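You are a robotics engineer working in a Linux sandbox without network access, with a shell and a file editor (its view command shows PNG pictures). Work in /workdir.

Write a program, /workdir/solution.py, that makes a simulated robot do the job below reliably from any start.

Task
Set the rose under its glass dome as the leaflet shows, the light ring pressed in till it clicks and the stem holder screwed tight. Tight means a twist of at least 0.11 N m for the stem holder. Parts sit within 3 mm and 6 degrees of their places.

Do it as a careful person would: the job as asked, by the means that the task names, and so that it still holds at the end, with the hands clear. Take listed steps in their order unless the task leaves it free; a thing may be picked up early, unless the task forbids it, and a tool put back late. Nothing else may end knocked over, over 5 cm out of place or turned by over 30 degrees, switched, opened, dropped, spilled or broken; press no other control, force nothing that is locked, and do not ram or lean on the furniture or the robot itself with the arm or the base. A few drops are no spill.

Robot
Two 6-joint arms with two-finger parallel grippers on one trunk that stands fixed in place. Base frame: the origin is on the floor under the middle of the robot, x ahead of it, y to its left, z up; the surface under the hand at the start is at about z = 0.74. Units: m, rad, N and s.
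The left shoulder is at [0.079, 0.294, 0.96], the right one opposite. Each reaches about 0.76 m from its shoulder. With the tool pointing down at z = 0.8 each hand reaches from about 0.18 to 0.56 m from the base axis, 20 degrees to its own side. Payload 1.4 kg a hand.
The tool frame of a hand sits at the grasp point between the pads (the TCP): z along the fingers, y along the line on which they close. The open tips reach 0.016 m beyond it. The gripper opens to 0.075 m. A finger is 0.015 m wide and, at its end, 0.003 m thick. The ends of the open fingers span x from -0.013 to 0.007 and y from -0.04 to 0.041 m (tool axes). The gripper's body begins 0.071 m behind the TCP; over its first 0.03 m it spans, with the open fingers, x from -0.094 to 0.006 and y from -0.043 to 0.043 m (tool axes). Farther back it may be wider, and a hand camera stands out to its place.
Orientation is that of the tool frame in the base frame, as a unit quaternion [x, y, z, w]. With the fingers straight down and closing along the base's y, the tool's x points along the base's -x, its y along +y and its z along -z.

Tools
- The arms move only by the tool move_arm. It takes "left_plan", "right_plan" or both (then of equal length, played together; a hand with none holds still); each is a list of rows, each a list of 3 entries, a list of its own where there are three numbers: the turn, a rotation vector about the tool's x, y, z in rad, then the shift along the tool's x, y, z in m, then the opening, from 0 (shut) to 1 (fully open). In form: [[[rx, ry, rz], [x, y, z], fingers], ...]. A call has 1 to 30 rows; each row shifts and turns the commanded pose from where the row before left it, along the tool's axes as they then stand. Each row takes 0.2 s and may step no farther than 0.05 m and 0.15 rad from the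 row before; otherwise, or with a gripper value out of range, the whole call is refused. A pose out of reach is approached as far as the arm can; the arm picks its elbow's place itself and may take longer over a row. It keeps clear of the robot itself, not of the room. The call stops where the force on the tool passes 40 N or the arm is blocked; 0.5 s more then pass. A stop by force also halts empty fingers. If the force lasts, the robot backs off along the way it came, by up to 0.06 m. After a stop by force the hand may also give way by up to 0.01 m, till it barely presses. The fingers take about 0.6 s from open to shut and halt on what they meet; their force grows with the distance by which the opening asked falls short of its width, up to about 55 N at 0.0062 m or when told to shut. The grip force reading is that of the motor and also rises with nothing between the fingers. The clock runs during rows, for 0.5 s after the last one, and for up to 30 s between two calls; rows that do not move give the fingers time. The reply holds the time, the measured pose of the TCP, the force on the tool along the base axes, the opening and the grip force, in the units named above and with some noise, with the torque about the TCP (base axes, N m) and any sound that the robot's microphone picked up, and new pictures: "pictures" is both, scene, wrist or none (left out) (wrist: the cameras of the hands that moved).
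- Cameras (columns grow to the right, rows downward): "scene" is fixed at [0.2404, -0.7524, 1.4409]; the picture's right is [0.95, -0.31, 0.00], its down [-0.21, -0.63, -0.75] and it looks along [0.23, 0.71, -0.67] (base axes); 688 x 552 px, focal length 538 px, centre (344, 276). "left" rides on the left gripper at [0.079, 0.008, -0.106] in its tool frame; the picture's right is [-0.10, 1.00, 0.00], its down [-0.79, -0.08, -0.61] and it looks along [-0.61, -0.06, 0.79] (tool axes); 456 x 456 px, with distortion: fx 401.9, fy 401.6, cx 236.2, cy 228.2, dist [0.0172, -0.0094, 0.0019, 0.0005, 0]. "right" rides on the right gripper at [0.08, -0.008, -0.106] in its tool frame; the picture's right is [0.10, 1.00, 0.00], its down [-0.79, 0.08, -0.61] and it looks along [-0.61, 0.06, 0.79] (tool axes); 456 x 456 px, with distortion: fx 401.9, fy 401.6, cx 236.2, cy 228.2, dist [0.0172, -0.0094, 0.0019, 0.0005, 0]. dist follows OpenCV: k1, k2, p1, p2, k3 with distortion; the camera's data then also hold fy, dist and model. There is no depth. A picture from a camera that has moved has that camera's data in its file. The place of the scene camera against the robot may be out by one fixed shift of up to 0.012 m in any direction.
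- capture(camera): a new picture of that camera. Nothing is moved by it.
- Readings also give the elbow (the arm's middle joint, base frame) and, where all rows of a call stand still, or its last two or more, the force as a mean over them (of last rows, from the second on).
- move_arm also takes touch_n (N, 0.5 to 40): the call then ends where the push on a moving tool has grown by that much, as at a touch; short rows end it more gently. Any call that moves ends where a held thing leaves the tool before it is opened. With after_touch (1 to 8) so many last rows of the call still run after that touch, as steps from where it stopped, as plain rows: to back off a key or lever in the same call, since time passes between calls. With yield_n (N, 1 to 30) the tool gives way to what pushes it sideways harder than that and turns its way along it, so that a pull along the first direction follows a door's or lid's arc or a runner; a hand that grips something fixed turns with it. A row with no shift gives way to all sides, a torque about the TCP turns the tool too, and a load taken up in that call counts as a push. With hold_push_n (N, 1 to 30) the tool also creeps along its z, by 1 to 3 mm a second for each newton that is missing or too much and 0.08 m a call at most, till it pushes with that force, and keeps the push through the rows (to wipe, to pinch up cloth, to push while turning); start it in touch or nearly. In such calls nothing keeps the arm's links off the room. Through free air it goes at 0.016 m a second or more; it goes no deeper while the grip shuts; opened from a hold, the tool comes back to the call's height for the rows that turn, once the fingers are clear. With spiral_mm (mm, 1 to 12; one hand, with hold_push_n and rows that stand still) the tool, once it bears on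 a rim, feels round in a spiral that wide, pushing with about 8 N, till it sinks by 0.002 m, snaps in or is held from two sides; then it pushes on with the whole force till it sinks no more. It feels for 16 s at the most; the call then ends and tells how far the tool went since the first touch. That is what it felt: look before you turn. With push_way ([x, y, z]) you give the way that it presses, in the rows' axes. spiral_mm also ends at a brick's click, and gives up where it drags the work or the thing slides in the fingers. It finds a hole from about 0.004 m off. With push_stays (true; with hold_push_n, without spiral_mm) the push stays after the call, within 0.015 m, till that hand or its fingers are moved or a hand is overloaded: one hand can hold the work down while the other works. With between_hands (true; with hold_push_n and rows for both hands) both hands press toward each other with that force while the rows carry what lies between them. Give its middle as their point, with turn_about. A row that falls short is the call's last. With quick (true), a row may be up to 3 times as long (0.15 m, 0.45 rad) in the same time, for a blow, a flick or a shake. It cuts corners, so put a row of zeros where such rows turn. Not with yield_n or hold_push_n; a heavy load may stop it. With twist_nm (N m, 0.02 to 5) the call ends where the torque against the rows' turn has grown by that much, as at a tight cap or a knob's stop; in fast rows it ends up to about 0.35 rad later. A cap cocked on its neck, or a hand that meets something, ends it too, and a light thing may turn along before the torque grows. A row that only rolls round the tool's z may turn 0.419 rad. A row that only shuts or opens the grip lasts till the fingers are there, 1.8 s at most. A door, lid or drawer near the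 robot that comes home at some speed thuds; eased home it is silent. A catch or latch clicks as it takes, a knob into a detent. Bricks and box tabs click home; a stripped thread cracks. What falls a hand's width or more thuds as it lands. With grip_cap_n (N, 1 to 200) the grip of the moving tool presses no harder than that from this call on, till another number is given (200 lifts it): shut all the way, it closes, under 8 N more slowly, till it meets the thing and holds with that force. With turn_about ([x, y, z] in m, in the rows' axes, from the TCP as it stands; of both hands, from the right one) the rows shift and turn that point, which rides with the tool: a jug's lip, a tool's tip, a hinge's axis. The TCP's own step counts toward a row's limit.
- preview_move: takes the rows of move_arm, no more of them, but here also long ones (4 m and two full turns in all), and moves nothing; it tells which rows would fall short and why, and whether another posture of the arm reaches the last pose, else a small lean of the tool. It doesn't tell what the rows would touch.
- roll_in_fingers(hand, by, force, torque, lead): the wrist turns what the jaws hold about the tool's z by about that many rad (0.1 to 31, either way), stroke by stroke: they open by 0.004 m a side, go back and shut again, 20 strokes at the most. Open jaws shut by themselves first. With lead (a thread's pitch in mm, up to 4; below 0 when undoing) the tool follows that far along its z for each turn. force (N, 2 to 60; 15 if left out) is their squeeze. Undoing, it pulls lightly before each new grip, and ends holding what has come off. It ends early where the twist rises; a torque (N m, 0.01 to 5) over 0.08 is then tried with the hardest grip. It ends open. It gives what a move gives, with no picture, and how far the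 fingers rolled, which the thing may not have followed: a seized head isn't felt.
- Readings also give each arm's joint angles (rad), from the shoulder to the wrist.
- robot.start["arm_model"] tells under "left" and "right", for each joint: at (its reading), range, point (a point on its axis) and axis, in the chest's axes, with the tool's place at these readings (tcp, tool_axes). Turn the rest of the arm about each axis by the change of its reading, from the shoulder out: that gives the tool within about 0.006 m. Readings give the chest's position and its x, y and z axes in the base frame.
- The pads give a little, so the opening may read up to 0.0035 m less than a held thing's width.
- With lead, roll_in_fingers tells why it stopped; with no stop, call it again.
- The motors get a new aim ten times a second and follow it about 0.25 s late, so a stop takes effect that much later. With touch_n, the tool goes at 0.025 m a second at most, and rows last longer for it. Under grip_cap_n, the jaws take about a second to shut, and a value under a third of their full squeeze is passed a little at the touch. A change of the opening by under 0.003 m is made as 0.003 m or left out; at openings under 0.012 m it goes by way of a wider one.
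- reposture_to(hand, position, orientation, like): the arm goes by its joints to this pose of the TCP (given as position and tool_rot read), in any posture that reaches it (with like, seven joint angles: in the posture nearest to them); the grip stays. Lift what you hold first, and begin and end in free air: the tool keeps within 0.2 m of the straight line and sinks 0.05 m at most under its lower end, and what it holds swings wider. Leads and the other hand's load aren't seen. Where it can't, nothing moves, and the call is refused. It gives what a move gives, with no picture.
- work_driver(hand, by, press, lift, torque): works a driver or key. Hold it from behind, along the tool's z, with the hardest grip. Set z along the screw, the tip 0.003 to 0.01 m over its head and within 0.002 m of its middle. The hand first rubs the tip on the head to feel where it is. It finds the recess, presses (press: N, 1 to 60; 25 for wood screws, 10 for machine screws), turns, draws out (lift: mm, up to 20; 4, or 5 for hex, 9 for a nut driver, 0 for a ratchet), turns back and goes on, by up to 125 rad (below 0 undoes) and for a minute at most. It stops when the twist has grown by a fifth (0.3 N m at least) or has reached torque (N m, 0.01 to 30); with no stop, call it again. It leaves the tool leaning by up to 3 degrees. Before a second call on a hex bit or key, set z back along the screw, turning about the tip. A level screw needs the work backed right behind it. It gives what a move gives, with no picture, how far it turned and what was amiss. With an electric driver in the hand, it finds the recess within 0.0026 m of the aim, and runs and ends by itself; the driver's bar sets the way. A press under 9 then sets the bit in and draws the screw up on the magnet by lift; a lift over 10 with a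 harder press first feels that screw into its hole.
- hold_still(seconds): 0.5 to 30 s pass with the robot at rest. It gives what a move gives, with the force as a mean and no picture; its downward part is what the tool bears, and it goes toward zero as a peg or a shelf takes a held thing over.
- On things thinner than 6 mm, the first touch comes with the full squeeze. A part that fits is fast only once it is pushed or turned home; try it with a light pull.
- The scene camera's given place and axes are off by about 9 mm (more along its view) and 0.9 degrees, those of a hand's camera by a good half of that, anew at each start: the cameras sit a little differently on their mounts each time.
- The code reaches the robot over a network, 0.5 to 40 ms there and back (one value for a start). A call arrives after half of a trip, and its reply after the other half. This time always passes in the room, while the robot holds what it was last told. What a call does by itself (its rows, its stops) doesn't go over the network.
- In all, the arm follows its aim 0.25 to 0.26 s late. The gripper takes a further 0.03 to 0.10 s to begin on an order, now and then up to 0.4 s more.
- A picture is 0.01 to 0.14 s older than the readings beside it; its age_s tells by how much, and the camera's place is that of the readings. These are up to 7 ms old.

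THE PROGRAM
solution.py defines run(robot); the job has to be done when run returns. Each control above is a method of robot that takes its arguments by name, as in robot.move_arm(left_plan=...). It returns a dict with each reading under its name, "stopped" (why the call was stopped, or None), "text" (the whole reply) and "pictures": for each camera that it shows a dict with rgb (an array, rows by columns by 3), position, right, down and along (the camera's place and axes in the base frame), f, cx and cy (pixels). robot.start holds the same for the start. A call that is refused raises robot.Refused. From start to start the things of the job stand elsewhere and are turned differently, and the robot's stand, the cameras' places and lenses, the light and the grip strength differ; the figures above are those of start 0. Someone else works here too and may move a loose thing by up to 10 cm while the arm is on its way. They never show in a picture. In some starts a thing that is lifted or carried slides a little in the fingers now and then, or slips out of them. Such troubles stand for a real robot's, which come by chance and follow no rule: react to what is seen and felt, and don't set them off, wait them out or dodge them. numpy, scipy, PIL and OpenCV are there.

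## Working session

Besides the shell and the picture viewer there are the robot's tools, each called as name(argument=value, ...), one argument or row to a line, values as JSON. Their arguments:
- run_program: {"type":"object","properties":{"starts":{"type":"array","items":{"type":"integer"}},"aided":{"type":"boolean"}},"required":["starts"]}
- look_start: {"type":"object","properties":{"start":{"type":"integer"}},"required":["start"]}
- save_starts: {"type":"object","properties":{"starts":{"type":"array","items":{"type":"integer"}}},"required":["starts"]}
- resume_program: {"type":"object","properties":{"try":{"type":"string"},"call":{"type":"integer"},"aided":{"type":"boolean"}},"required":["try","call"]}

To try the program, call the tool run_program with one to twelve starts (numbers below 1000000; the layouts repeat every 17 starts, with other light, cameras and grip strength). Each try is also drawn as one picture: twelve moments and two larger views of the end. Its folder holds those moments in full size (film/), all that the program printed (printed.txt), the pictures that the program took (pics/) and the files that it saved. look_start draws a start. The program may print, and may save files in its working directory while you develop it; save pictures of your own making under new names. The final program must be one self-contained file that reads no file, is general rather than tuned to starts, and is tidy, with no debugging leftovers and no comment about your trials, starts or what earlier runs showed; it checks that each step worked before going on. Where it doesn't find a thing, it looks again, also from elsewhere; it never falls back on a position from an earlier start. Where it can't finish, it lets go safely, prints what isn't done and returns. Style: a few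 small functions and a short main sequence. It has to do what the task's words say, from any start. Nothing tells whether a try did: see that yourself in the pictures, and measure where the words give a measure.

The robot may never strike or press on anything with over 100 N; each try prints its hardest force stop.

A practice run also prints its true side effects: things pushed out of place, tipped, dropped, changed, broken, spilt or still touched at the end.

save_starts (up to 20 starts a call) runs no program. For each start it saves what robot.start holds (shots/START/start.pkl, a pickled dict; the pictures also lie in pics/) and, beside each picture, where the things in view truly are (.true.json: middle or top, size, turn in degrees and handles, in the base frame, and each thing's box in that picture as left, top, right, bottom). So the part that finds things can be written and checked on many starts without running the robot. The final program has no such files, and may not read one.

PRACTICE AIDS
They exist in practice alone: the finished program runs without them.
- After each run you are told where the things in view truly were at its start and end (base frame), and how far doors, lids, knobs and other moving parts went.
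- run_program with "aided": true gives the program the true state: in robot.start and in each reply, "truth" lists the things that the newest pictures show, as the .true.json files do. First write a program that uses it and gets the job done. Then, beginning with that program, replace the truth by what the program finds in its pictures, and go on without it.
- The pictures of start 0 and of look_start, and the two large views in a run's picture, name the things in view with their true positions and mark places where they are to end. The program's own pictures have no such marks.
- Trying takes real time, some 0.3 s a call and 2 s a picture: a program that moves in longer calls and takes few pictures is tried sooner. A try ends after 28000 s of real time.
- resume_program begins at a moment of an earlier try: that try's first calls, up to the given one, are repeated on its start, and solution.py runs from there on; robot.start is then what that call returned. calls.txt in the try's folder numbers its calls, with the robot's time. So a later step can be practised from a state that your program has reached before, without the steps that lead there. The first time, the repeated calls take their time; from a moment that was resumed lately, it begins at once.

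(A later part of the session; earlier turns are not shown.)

```bash
cd /workdir; cat build.sh; wc -l src/*.py dev/*.py; cat src/a_geom.py src/c_hand.py
```

```text
#!/bin/sh
# usage: build.sh [dev main]  -> solution.py
cd /workdir
cat src/*.py > solution.py
[ -n "$1" ] && cat dev/hook.py "$1" >> solution.py
python -m py_compile solution.py
   159 src/a_geom.py
   239 src/b_vision.py
   158 src/c_hand.py
   169 src/d_shapes.py
    70 src/e_calib.py
    79 src/f_map.py
   207 src/g_bench.py
   159 src/h_plan.py
   107 src/i_work.py
   238 src/j_build.py
    36 dev/base0.py
    59 dev/base1.py
    61 dev/exp1.py
    31 dev/exp10.py
     2 dev/exp11.py
    66 dev/exp2.py
    29 dev/exp3.py
     9 dev/exp4.py
    16 dev/exp5.py
    11 dev/exp6.py
    14 dev/exp7.py
    20 dev/exp8.py
    15 dev/exp9.py
    11 dev/full.py
    98 dev/hook.py
    56 dev/off.py
    33 dev/shapefit.py
    13 dev/show.py
    94 dev/vis0.py
  2259 total
"""Assemble the rose keepsake as its leaflet shows.

The hands first map the table and calibrate themselves on the plinth. Each part is then found
by fitting its outline in the hand cameras, picked up, lined up while both cameras watch, seated
and checked. Poses are 4x4 matrices in the base frame, often stacked; lengths are in metres.
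"""
from contextlib import suppress
from itertools import pairwise

import cv2
import numpy as np
from numpy import radians
from numpy.linalg import inv, norm
from scipy.spatial.distance import cdist
from scipy.spatial.transform import Rotation

TABLE = 0.74


class Trouble(Exception):
    """A step did not work out."""


# ---------------------------------------------------------------- geometry

def turn(i, j, angle):
    T = np.zeros(np.shape(angle) + (4, 4)) + np.eye(4)
    T[..., i, i] = T[..., j, j] = np.cos(angle)
    T[..., j, i], T[..., i, j] = np.sin(angle), -np.sin(angle)
    return T


def rx(angle):
    return turn(1, 2, angle)


def ry(angle):
    return turn(2, 0, angle)


def rz(angle):
    return turn(0, 1, angle)


def at(x=0.0, y=0.0, z=0.0):
    T = np.zeros(np.broadcast(x, y, z).shape + (4, 4)) + np.eye(4)
    T[..., 0, 3], T[..., 1, 3], T[..., 2, 3] = x, y, z
    return T


def pose(rotation, position):
    T = at(*position)
    T[:3, :3] = rotation
    return T


def nudge(step):
    """The pose for a shift and a rotation vector."""
    return pose(cv2.Rodrigues(np.array(step[3:6], float))[0], step[:3])


def step_of(T):
    return np.r_[T[:3, 3], Rotation.from_matrix(T[:3, :3]).as_rotvec()]


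def apply(T, points):
    moved = np.atleast_2d(points) @ T[..., :3, :3].swapaxes(-1, -2) + T[..., None, :3, 3]
    return moved[..., 0, :] if np.ndim(points) == 1 else moved


def heading(vector):
    return np.arctan2(vector[..., 1], vector[..., 0])


def lean(T):
    """Angle between the z axis of a pose and the vertical."""
    return np.arccos(np.clip(T[..., 2, 2], -1, 1))


def pointing(yaw, tilt):
    """A tool that points down, faces `yaw` and is tipped that way by `tilt`, camera underneath."""
    return rz(yaw) @ ry(np.pi - tilt)


def combinations(*axes):
    return [a.ravel() for a in np.meshgrid(*axes, indexing="ij")]


def around(step):
    """Angles all round, so many degrees apart."""
    return radians(np.arange(0, 360, step))


def lathe(*profile, n=36):
    """Points of a round body, from (radius, height) pairs in mm."""
    a = np.arange(n) * 2 * np.pi / n
    return np.vstack([np.c_[r * np.cos(a), r * np.sin(a), np.full(n, z)] for r, z in profile]) / 1000


def block(xs, ys, zs):
    """Corners of a box, from its extents in mm."""
    return np.transpose(combinations(xs, ys, zs)) / 1000


# ---------------------------------------------------------------- arm kinematics

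LOWEST = np.array([-2.5, -1.536, -1.05, -3.1, -1.536, -2.059])
HIGHEST = np.array([2.5, 2.059, 1.483, -0.035, 1.536, 2.059])
UPPER_ARM, FOREARM, WRIST = 0.264, (0.245, 0, 0.06), 0.074
FLANGE = at(-0.044, 0, -0.1663) @ ry(np.pi)


def shoulder(side):
    """Where an arm stands; side is 1 for the left arm, -1 for the right."""
    return np.array([0.06, 0.3 * side, 0.96])


def links(side, q):
    """Frames of the six joints and of the tool."""
    q = np.moveaxis(q, -1, 0)
    frames = [at(*shoulder(side)) @ rz(q[0])]
    for link in (at(0.02) @ ry(q[1]), at(z=UPPER_ARM) @ ry(q[2]), at(*FOREARM) @ ry(q[3]),
                 at(z=-WRIST) @ rx(q[4]), rz(q[5]), FLANGE):
        frames.append(frames[-1] @ link)
    return np.array(frames)


def joints_for(side, T):
    """Joint angles that put the tool at T; with a stretched elbow where the arm is too short."""
    flange = T @ inv(FLANGE)
    centre = flange[..., :3, 3] - shoulder(side)
    R = rz(-heading(centre)) @ flange
    pitch = np.arctan2(R[..., 0, 2], R[..., 2, 2])
    out = norm(centre[..., :2], axis=-1) - 0.02 + WRIST * np.sin(pitch)
    up = centre[..., 2] + WRIST * np.cos(pitch)
    forearm = norm(FOREARM)
    bend = np.arccos(np.clip((out ** 2 + up ** 2 - UPPER_ARM ** 2 - forearm ** 2) / (2 * UPPER_ARM * forearm), -1, 1))
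    upper = np.arctan2(out, up) - np.arctan2(forearm * np.sin(bend), UPPER_ARM + forearm * np.cos(bend))
    elbow = bend - np.arctan2(FOREARM[0], FOREARM[2])
    return np.stack([heading(centre), upper, elbow, pitch - upper - elbow,
                     -np.arcsin(np.clip(R[..., 1, 2], -1, 1)), np.arctan2(R[..., 1, 0], R[..., 1, 1])], -1)


def joint_room(q):
    """How far the joints are from their limits and from a stretched elbow."""
    return np.minimum(q - LOWEST, HIGHEST - q).min(-1)


def sag(side, q):
    """How far elbow and wrist bend under the weight of the hand."""
    frames = links(side, q)
    weight = apply(frames[6], (-0.044, 0, -0.12))
    bent = np.zeros(np.shape(q))
    for joint, axis, softness in ((2, 1, 0.035), (3, 1, 0.13), (4, 0, 0.13)):
        way, lever = frames[joint][..., :2, axis], weight[..., :2] - frames[joint][..., :2, 3]
        bent[..., joint] = softness * (way[..., 1] * lever[..., 0] - way[..., 0] * lever[..., 1])
    return bent


# ---------------------------------------------------------------- hands

STROKE = 0.075
CAMERA = {"left": nudge([0.0794, 0.0078, -0.1071, -0.4968, -0.5476, 1.6017]),
          "right": nudge([0.0798, -0.0078, -0.1061, -0.5338, -0.4839, 1.4167])}
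FINGERTIP = np.array([[7, 0, 16], [7, 2.7, 16], [-3.9, 0, 16], [-16.4, 0, 2.1], [-30.3, 0, -19.3],
                      [7, 7.4, -10.1], [7, 0, -30]]) / 1000
FINGER = np.vstack([FINGERTIP, np.array([[-70, 0, -66], [7, 0, -66], [7, 20, -42], [7, 25, -66]]) / 1000])
BALL = lathe((0, -1), (0.71, -0.71), (1, 0), (0.71, 0.71), (0, 1), n=8) * 1000

# Balls (x, y, z, radius) that cover a finger, the rest of the hand and the forearm.
FINGER_BALLS = np.array([[4, 1.5, 13, 3], [-2, 1.5, 12, 3], [3, 3, 0, 4], [-13, 3, 0, 4], [2, 4, -15, 5],
                         [-26, 4, -18, 5], [-1, 8, -35, 9], [-44, 6, -37, 7], [-2, 16, -55, 9],
                         [-65, 8, -52, 9]]) / 1000
HAND_BALLS = np.array([[x, y, -82, 18] for x in (-80, -44, -8) for y in (-29, 0, 29)]
                      + [[-44, 0, z, 33] for z in (-115, -150, -180)]
                      + [[20, 0, -120, 10], [50, 0, -120, 10], [87, -6, -116, 19], [87, 6, -116, 19]]) / 1000
FOREARM_BALLS = np.array([[x, 0, 60 * min(1, x / 80), 40] for x in (0, 60, 120, 180, 245)]) / 1000


def both_fingers(points, width):
    left = points + np.eye(points.shape[1])[1] * width / 2
    return left, left * (1, -1, 1, 1)[:points.shape[1]]


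class Hand:
    """One arm. `trim` holds its joint offsets, the shift of its base and that of its camera."""

    def __init__(self, robot, name):
        self.robot, self.name, self.side = robot, name, 1 if name == "left" else -1
        self.trim, self.opening, self.other, self.load, self.finger_sights = np.zeros(15), 1.0, None, None, []
        self.heard = []
        self.note(robot.start)
        self.aim = self.first = self.q

    def note(self, reply):
        self.reply = reply
        rotation = Rotation.from_quat(reply[self.name + "_tool_rot"]).as_matrix()
        self.q = joints_for(self.side, pose(rotation, reply[self.name + "_position"]))
        self.width = reply[self.name + "_gripper_width"]
        self.force = np.array(reply[self.name + "_contact_force"])
        self.heard += [reply["heard"]] if reply.get("heard") else []

    def frames(self, q, trim=None):
        """Where the joints and the tool truly are at the readings q."""
        trim = self.trim if trim is None else trim
        return at(*trim[6:9]) @ links(self.side, q + trim[:6] + sag(self.side, q))

    def camera(self, q, trim=None):
        trim = self.trim if trim is None else trim
        return self.frames(q, trim)[6] @ CAMERA[self.name] @ nudge(trim[9:])

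    @property
    def pose(self):
        return self.frames(self.q)[6]

    def solve(self, T):
        """The readings at which the tool truly is at T, and how much room the joints then have."""
        true = joints_for(self.side, at(*-self.trim[6:9]) @ T)
        q = true - self.trim[:6]
        q = q - sag(self.side, q)
        return q, np.minimum(joint_room(true), joint_room(q))

    def balls(self, q, width):
        """Centres and radii of balls that cover the arm; the four at the fingertips come first."""
        hand = np.vstack([np.stack(both_fingers(FINGER_BALLS, width), 1).reshape(-1, 4), HAND_BALLS])
        frames = self.frames(q)
        centres = np.concatenate([apply(frames[6], hand[:, :3]), apply(frames[2], FOREARM_BALLS[:, :3])], -2)
        return centres, np.r_[hand[:, 3], FOREARM_BALLS[:, 3]]

    def rows_to(self, q, pace):
        """Rows that take the aim straight through joint space to q."""
        count = int(np.ceil(max(np.abs(q - self.aim).sum() / 0.14, 1)))
        while True:
            poses = links(self.side, np.linspace(self.aim, q, count + 1))[6]
            steps = inv(poses[:-1]) @ poses[1:]
            if norm(steps[:, :3, 3], axis=1).max() <= pace:
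                self.aim = q
                return [[step[3:].tolist(), step[:3].tolist(), self.opening] for step in map(step_of, steps)]
            count += 1

    def play(self, rows, rest=2, **options):
        rows = rows + [[[0, 0, 0], [0, 0, 0], self.opening]] * rest
        for first in range(0, len(rows), 30):
            self.note(self.robot.move_arm(**{self.name + "_plan": rows[first:first + 30]}, **options))
            self.other.note(self.reply)
            if self.reply["stopped"] or "out of reach" in self.reply["text"]:
                self.aim = self.q.copy()
                raise Trouble(self.reply["stopped"] or f"out of the {self.name} arm's reach")

    def follow(self, path, pace=0.035, rest=2):
        """Run through a list of joint readings."""
        self.play([row for q in path for row in self.rows_to(q, pace)], rest)

    def line(self, start, end):
        """Joint readings along the straight way between two poses."""
        step = step_of(inv(start) @ end)
        count = int(max(norm(step[:3]) / 0.015, norm(step[3:]) / 0.1)) + 1
        path, room = self.solve(np.array([start @ nudge(step * (k + 1) / count) for k in range(count)]))
        if room.min() < 0:
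            raise Trouble(f"out of the {self.name} arm's reach")
        return path

    def settle(self, T, within=0.001):
        """Work off what friction in the joints leaves of the way to T."""
        goal = self.line(T, T)[0]
        for k in range(12):
            miss = T[:3, 3] - self.pose[:3, 3]
            if k < 4 and norm(step_of(inv(self.pose) @ T)[3:]) > 0.012:
                self.follow([self.aim + 0.8 * (goal - self.q)], rest=0)
            elif norm(miss) > within:
                self.shift(0.6 * miss)

    def slide(self, T, pace=0.02, within=0.001):
        """Go straight to T."""
        self.follow(self.line(self.pose, T), pace)
        self.settle(T, within)

    def advance(self, start, end, **options):
        """Move the aim by the short way from one pose to another."""
        here, there = self.solve(np.array([start, end]))[0]
        self.play(self.rows_to(self.aim + there - here, 0.02), 0, **options)

    def shift(self, way):
        self.advance(self.pose, at(*way) @ self.pose)

    def lower(self, T, push=7.0, steering=0.45):
        """Go down to T in small steps, steering by the readings, until the tool is there or pushes
        with so many newtons. Gives the height that is left."""
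        forces = [self.force[2]] * 2
        for _ in range(80):
            miss = T[:3, 3] - self.pose[:3, 3]
            if miss[2] > -0.0005 or min(forces[-2:]) > np.median(forces[:6]) + push:
                break
            step = np.clip(-miss[2] / 4, 0.001, 0.003)
            if steering and norm(miss[:2]) > 0.0009 - miss[2] / 5:
                step = 0.0003
            self.shift(np.r_[steering * miss[:2], -step])
            forces.append(self.force[2])
            trace(self, T, step)
        return -miss[2]

    def open(self, width):
        self.opening = float(np.clip(width / STROKE, 0, 1))
        self.play([], 4)

    def shut(self, force):
        self.opening = 0.0
        self.play([], 8, grip_cap_n=force)

    def look(self):
        return View(self, self.robot.capture(camera=self.name)["pictures"][self.name])

    def look_from(self, q):
        self.follow([q])
        return self.look()
```

```bash
cd /workdir; cat src/h_plan.py src/i_work.py
```

```text
# ---------------------------------------------------------------- choosing grips and ways

class Grip:
    """A tool pose on a part: the pads close on its axis at a height, from a yaw and with a tilt,
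    and the tips reach `depth` beyond it (mm and degrees)."""

    def __init__(self, height, width, opening, yaw, tilt, merit=1.0, depth=5):
        self.pose = at(z=height / 1000) @ pointing(radians(yaw), radians(tilt)) @ at(-0.002, 0, depth / 1000 - 0.016)
        self.width, self.opening, self.merit = width / 1000, opening / 1000, merit


class Handling:
    """How a part is handled: the turn in degrees that leaves it the same, the squeeze, its seat on
    the plinth, the heights above that (mm) at which it is lined up, and its grips."""

    def __init__(self, period, force, seat, stages, grips):
        self.tilt = 0.05 if period == 180 else 3
        self.turns, self.force, self.seat, self.grips = rz(around(period)), force, seat, grips
        *self.stages, self.entry, self.proud = np.array(stages) / 1000
        self.lift = max(self.stages[0], 0.03)
        self.stages = [height for height in self.stages if height < 0.1]


def easy(tilt, best=10):
    return 1 - abs(tilt - best) / 120


TILTS = (-15, 0, 15, 25, 35, 42, 47, 52)
HEAVY, SOFT = ("plinth", "dome"), ("moss", "sprig", "rose")
HANDLING = {
    "plinth": Handling(360, 55, None, (30, 0, 0),
                       [Grip(44, 5, 30, yaw, tilt, easy(2 * tilt, 0)) for yaw in range(0, 360, 20) for tilt in (0, 15, 30, 42, 52)]),
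    "ring": Handling(15, 15, at(z=0.024), (42, 4, 1), [Grip(10, 58, 75, 0, tilt, easy(tilt)) for tilt in TILTS]),
    "moss": Handling(15, 4, at(z=0.024), (43, 29, 0), [Grip(19, 38, 56, 0, tilt, easy(tilt)) for tilt in TILTS]),
    "holder": Handling(15, 30, at(z=0.048), (22, 5, 4),
                       [Grip(25, 13.5, 36, 0, tilt, 0.5 if tilt else 1) for tilt in (0, 30, -33, -40, -70, -90, -105, -125, 48, 55, 62, 70, 85, 105, 125, 140, 150)]),
    "sprig": Handling(180, 3, at(z=0.059), (38, 22, 0),
                      [Grip(13, 21, 42, yaw, tilt, easy(tilt) * (1 if min(yaw, 180 - yaw) < 25 else 0.5))
                       for yaw in range(0, 180, 20) for tilt in TILTS]),
    "rose": Handling(15, 4, at(z=0.060), (38, 20, 0),
                     [Grip(62, 40, 66, 0, tilt, easy(abs(tilt), 62)) for tilt in (-110, -90, -70, -55, -45, 50, 56, 62, 68, 74, 90, 110, 130)]),
    "dome": Handling(15, 55, at(z=0.021), (152, 64, 16, 5, 0),
                     [Grip(158, 21, 50, 0, tilt, easy(tilt, 50), 6 + tilt / 10) for tilt in (20, 30, 40, 50, 60, 70)]),
    "plate": Handling(360, 15, at(0, -0.056, 0.029), (24, 6, 0),
                      [Grip(19, 40, 54, 90, tilt) for tilt in (48, 54)]
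                      + [Grip(21, 3, 12, yaw, tilt, 0.5) for yaw in (0, 180) for tilt in (-36, -43)])}
FLANGE_GRIP = Grip(9, 25.8, 50, 0, 0)


def ease(hand, thing, poses, grip, obstacles):
    """How well a hand can hold a thing at and above some poses, for each of its turns: 0 to 1."""
    handling = HANDLING[thing.name]
    tools = poses[..., None, :, :] @ handling.turns @ grip.pose
    score = 1.0 * (np.abs(tools[..., 2, 1]) < 0.1)
    for height in (0, handling.lift):
        q, room = hand.solve(at(z=height) @ tools[score > 0])
        marks = np.clip((room - 0.02) / 0.3, 0, 1) * (1 - 0.12 * np.abs(q[:, 4:]).sum(1))
        fingers, rest = gaps(hand, q[marks > 0], grip.opening, obstacles)
        marks[marks > 0] *= np.clip(fingers / 0.008, 0, 1) ** 0.7 * np.clip((rest - 0.002) / 0.025, 0, 1) ** 0.7
        score[score > 0] = np.minimum(score[score > 0], marks)
    return score


def free_spots(bench, thing, step):
    """Spots on the table where a thing fits, and how roomy they are: 0 to 1."""
    bare = (bench.obstacles(thing).layers[0] == 0) & (bench.top > 0)
    spare = cv2.distanceTransform(bare.astype(np.uint8), cv2.DIST_L2, 5)[::step, ::step] * CELL - thing.radius
    spots = GROUND[::step, ::step]
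    reach = np.minimum(*[norm(spots - shoulder(side)[:2], axis=-1) for side in (1, -1)])
    good = (spare > 0.008) & (reach < 0.58) & (np.abs(spots[..., 1]) < 0.45)
    return at(*spots[good].T, TABLE), np.minimum(spare[good] / 0.03, 1)


def stopovers(bench, thing):
    """Where a thing can be put down on its way: the pose it is let go in, the one it ends in, and their merit."""
    if thing.stand:
        home = (thing.place.spot @ thing.place.rest[0])[None]
        return home, home, np.ones(1)
    spots, merit = free_spots(bench, thing, 9)
    best = np.argsort(0.5 * norm(spots[:, :2, 3] - (0.38, 0), axis=1) - merit)[:80:2]
    let_go, ends, merits = [], [], []
    for rest, period in thing.rests:
        tipped = thing.name == "holder" and not period
        for yaw in radians(np.arange(0, 360 if tipped else max(period, 1), 30)):
            ends.append(spots[best] @ rz(yaw) @ rest)
            let_go.append(ends[-1] @ at(z=0.0034) @ ry(0.26) if tipped else ends[-1])
            merits.append(merit[best])
    return np.concatenate(let_go), np.concatenate(ends), np.concatenate(merits)


def plan(bench, thing, goals):
    """The next move of a thing towards any of some poses, by way of the table if need be.

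    Gives the hand, the grip, the poses at which the thing is taken and let go, and whether that is a goal.
    """
    handling, obstacles = HANDLING[thing.name], bench.obstacles(thing)
    if thing.carrier in bench.hands:
        options, taking = [(thing.carrier, thing.grip)], np.ones((1, 1))
    else:
        options = [(hand, grip) for hand in bench.hands for grip in handling.grips]
        taking = np.array([grip.merit * ease(hand, thing, thing.pose, grip, obstacles) for hand, grip in options])

    def table_of(poses):
        return np.array([ease(hand, thing, poses, grip, obstacles).max(-1) for hand, grip in options])

    def seating(options):
        return np.array([ease(hand, thing, goals, grip, obstacles).max(-1) * (thing.name != "holder" or grip.merit == 1)
                         for hand, grip in options])

    targets, worth = goals, seating(options)
    if (taking.max(1) * worth.max(1)).max() < 0.06 and not thing.stand:
        let_go, ends, merit = stopovers(bench, thing)
        everyone = [(hand, grip) for hand in bench.hands for grip in handling.grips]
        putting = np.array([ease(hand, thing, let_go, grip, obstacles).max(-1) for hand, grip in everyone]) * merit
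        picking = np.array([ease(hand, thing, ends, grip, obstacles).max(-1) * grip.merit for hand, grip in everyone])
        onward = last = seating(everyone).max(1)
        for _ in range(2):
            value = putting * 0.15 * (picking * onward[:, None]).max(0)
            onward = np.maximum(last, value.max(1))
        targets, worth = np.concatenate([goals, let_go]), np.c_[worth, value[[everyone.index(o) for o in options]]]
    total = taking.max(1)[:, None] * worth
    if not total.any():
        raise Trouble(f"no way to move the {thing.name}")
    k, target = np.unravel_index(total.argmax(), total.shape)
    hand, grip = options[k]
    landing = targets[target] @ handling.turns[ease(hand, thing, targets[target], grip, obstacles).argmax()]
    return hand, grip, thing.pose @ handling.turns[taking[k].argmax()], landing, target < len(goals)


ORDER = ["ring", "moss", "holder", "sprig", "rose", "dome", "plate"]


def choose_site(bench):
    """Poses for the plinth at which the hands can best fit all the parts, the nearer the better."""
    plinth, (spots, merit) = bench.plinth, free_spots(bench, bench.plinth, 5)
    spots, merit = np.concatenate([[at(*plinth.pose[:3, 3])], spots]), np.r_[1, merit]
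    merit *= np.exp(-3 * norm(spots[:, :3, 3] - plinth.pose[:3, 3], axis=1))
    yaws = heading(plinth.pose[:3, 0]) + around(15)
    score = merit[:, None] * (0.85 + 0.15 * np.cos(around(15)))
    for name in ("holder", "plate", "dome", "rose", "ring", "moss"):
        best = np.argsort(-score.max(1))[:400 if name == "holder" else 60]
        spots, score, part, handling = spots[best], score[best], bench.things[name], HANDLING[name]
        obstacles = bench.obstacles(plinth, *[bench.things[other] for other in ORDER[:ORDER.index(name) + 1]])
        seats = spots[:, None] @ rz(yaws if name == "plate" else yaws[:1]) @ handling.seat
        marks = 0
        for hand in bench.hands:
            for grip in handling.grips[:1 if name == "holder" else None]:
                taking = grip.merit * ease(hand, part, part.pose, grip, obstacles).max()
                if name == "holder":
                    marks = np.maximum(marks, ease(hand, part, seats, grip, obstacles).mean(-1) ** 1.5)
                elif taking or name != "plate":
                    marks = np.maximum(marks, max(taking, 0.08 * (name != "plate")) * ease(hand, part, seats, grip, obstacles).max(-1))
        score = score * marks
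    if not score.any():
        raise Trouble("no room for the plinth within reach")
    k, yaw = np.nonzero(score > 0.85 * score.max())
    return spots[k] @ rz(yaws[yaw])


# ---------------------------------------------------------------- handling the parts

def measure(views, thing, guess, spread, extra=(), behind=(), reaches=(14, 10, 6, 4, 3, 3)):
    """Fit a thing near a guess; the spread is along and about the base's axes. Soft things give in a grip."""
    frame, shaped = at(*apply(guess, thing.corners.mean(0))), guess
    if thing.name in SOFT and isinstance(thing.carrier, Hand):
        squeeze = min((thing.carrier.width + 0.0003) / thing.grip.width, 1)
        shaped = guess @ thing.grip.pose @ np.diag([1, squeeze, 1, 1]) @ inv(thing.grip.pose)
    shape = [(material, apply(inv(frame) @ shaped, corners)) for material, corners in thing.shape + list(extra)]
    fit = Fit(views, shape, frame, spread, reaches, behind)
    fit.pose = fit.pose @ inv(frame) @ guess
    return fit


def check_hold(hand):
    thing = hand.load
    if abs(hand.width - thing.grip.width + 0.0015) > 0.004:
        thing.last_seen, thing.carrier, hand.load = thing.pose, None, None
        raise Trouble(f"the {thing.name} is not in the fingers")


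def review_hold(hand):
    """See how a thing lies in the fingers now."""
    check_hold(hand)
    thing, view = hand.load, hand.look()
    tilt = HANDLING[thing.name].tilt
    fit = measure([view], thing, thing.pose, (2, 2, 2, tilt, tilt, 3), reaches=(30, 20, 14, 10, 6, 4, 3, 3))
    note(thing.name + " in hand", view, fit, thing.pose)
    if fit.count > 25 and fit.share > 0.4:
        thing.offset = inv(hand.pose) @ fit.pose


def pick(bench, thing, hand, grip, source):
    """Come over a thing, make sure of where it is, and lift it."""
    handling = HANDLING[thing.name]
    bench.park(hand.other)
    hand.open(grip.opening)
    hover = at(z=0.035) @ source @ grip.pose
    bench.travel(hand, hand.solve(hover)[0])
    hand.settle(hover, 0.002)
    view = hand.look()
    stand = [] if thing.carrier else [(material, apply(inv(source) @ thing.place.spot, corners)) for material, corners in thing.stand]
    fit = measure([view], thing, source, (5, 5, 2, 0.3, 0.3, 5), stand)
    note(thing.name, view, fit, source)
    if fit.share < 0.5 or fit.count < 25 or norm((fit.pose - source) @ np.r_[thing.corners.mean(0), 1]) > 0.012:
        bench.study(view)
        raise Trouble(f"the {thing.name} is not where it was seen")
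    hand.slide(at(z=0.02) @ fit.pose @ grip.pose)
    hand.lower(fit.pose @ grip.pose)
    hand.shut(handling.force)
    offset = inv(hand.pose) @ fit.pose
    thing.offset = at(y=-(offset @ grip.pose)[1, 3]) @ offset
    thing.carrier, thing.grip, hand.load = hand, grip, thing
    thing.places = thing.places if thing.stand else []
    note_grip(hand)
    check_hold(hand)
    hand.slide(at(z=0.03 if thing.name != "dome" else 0.02) @ hand.pose, within=0.003)
    check_hold(hand)


def let_go(hand, rise):
    thing = hand.load
    hand.open(thing.grip.opening)
    thing.last_seen, thing.carrier, hand.load = thing.pose, None, None
    hand.slide(at(z=rise) @ hand.pose, within=0.004)


def set_down(bench, thing, landing):
    """Put what a hand holds on the table."""
    hand = thing.carrier
    bench.park(hand.other)
    bench.travel(hand, hand.solve(at(z=0.025) @ landing @ inv(thing.offset))[0])
    review_hold(hand)
    hand.slide(at(z=0.012) @ landing @ inv(thing.offset))
    hand.lower(at(z=-0.001) @ landing @ inv(thing.offset), 12 if thing.name in HEAVY else 5)
    rest = min(thing.rests, key=lambda rest: abs(lean(rest[0]) - lean(landing)))
    spot = at(*apply(thing.pose, inv(rest[0])[:3, 3])) @ rz(heading(thing.pose[:3, 2] if rest[0][2, 2] < 0.5 else thing.pose[:3, 0]))
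    let_go(hand, 0.035)
    thing.places = thing.places or [Place(spot, rest, 45)]
    bench.study(hand.look())


def put_aside(bench, thing):
    """Put what a hand holds down wherever that is easy."""
    spots, _, merit = stopovers(bench, thing)
    marks = ease(thing.carrier, thing, spots, thing.grip, bench.obstacles(thing)) * merit[:, None]
    if not marks.any():
        raise Trouble(f"no room to put down the {thing.name}")
    k, turned = np.unravel_index(marks.argmax(), marks.shape)
    set_down(bench, thing, spots[k] @ HANDLING[thing.name].turns[turned])


def bring(bench, thing, goals):
    """Get a thing into a hand that can take it to one of some poses; gives that pose."""
    for _ in range(8):
        bench.find(thing)
        hand, grip, source, landing, final = plan(bench, thing, goals)
        log("plan", thing.name, hand.name, np.degrees(np.pi - lean(grip.pose)).round(), landing[:2, 3], final)
        if not hand.load:
            pick(bench, thing, hand, grip, source)
        elif final:
            return landing
        else:
            set_down(bench, thing, landing)
    raise Trouble(f"the {thing.name} could not be brought near")
```

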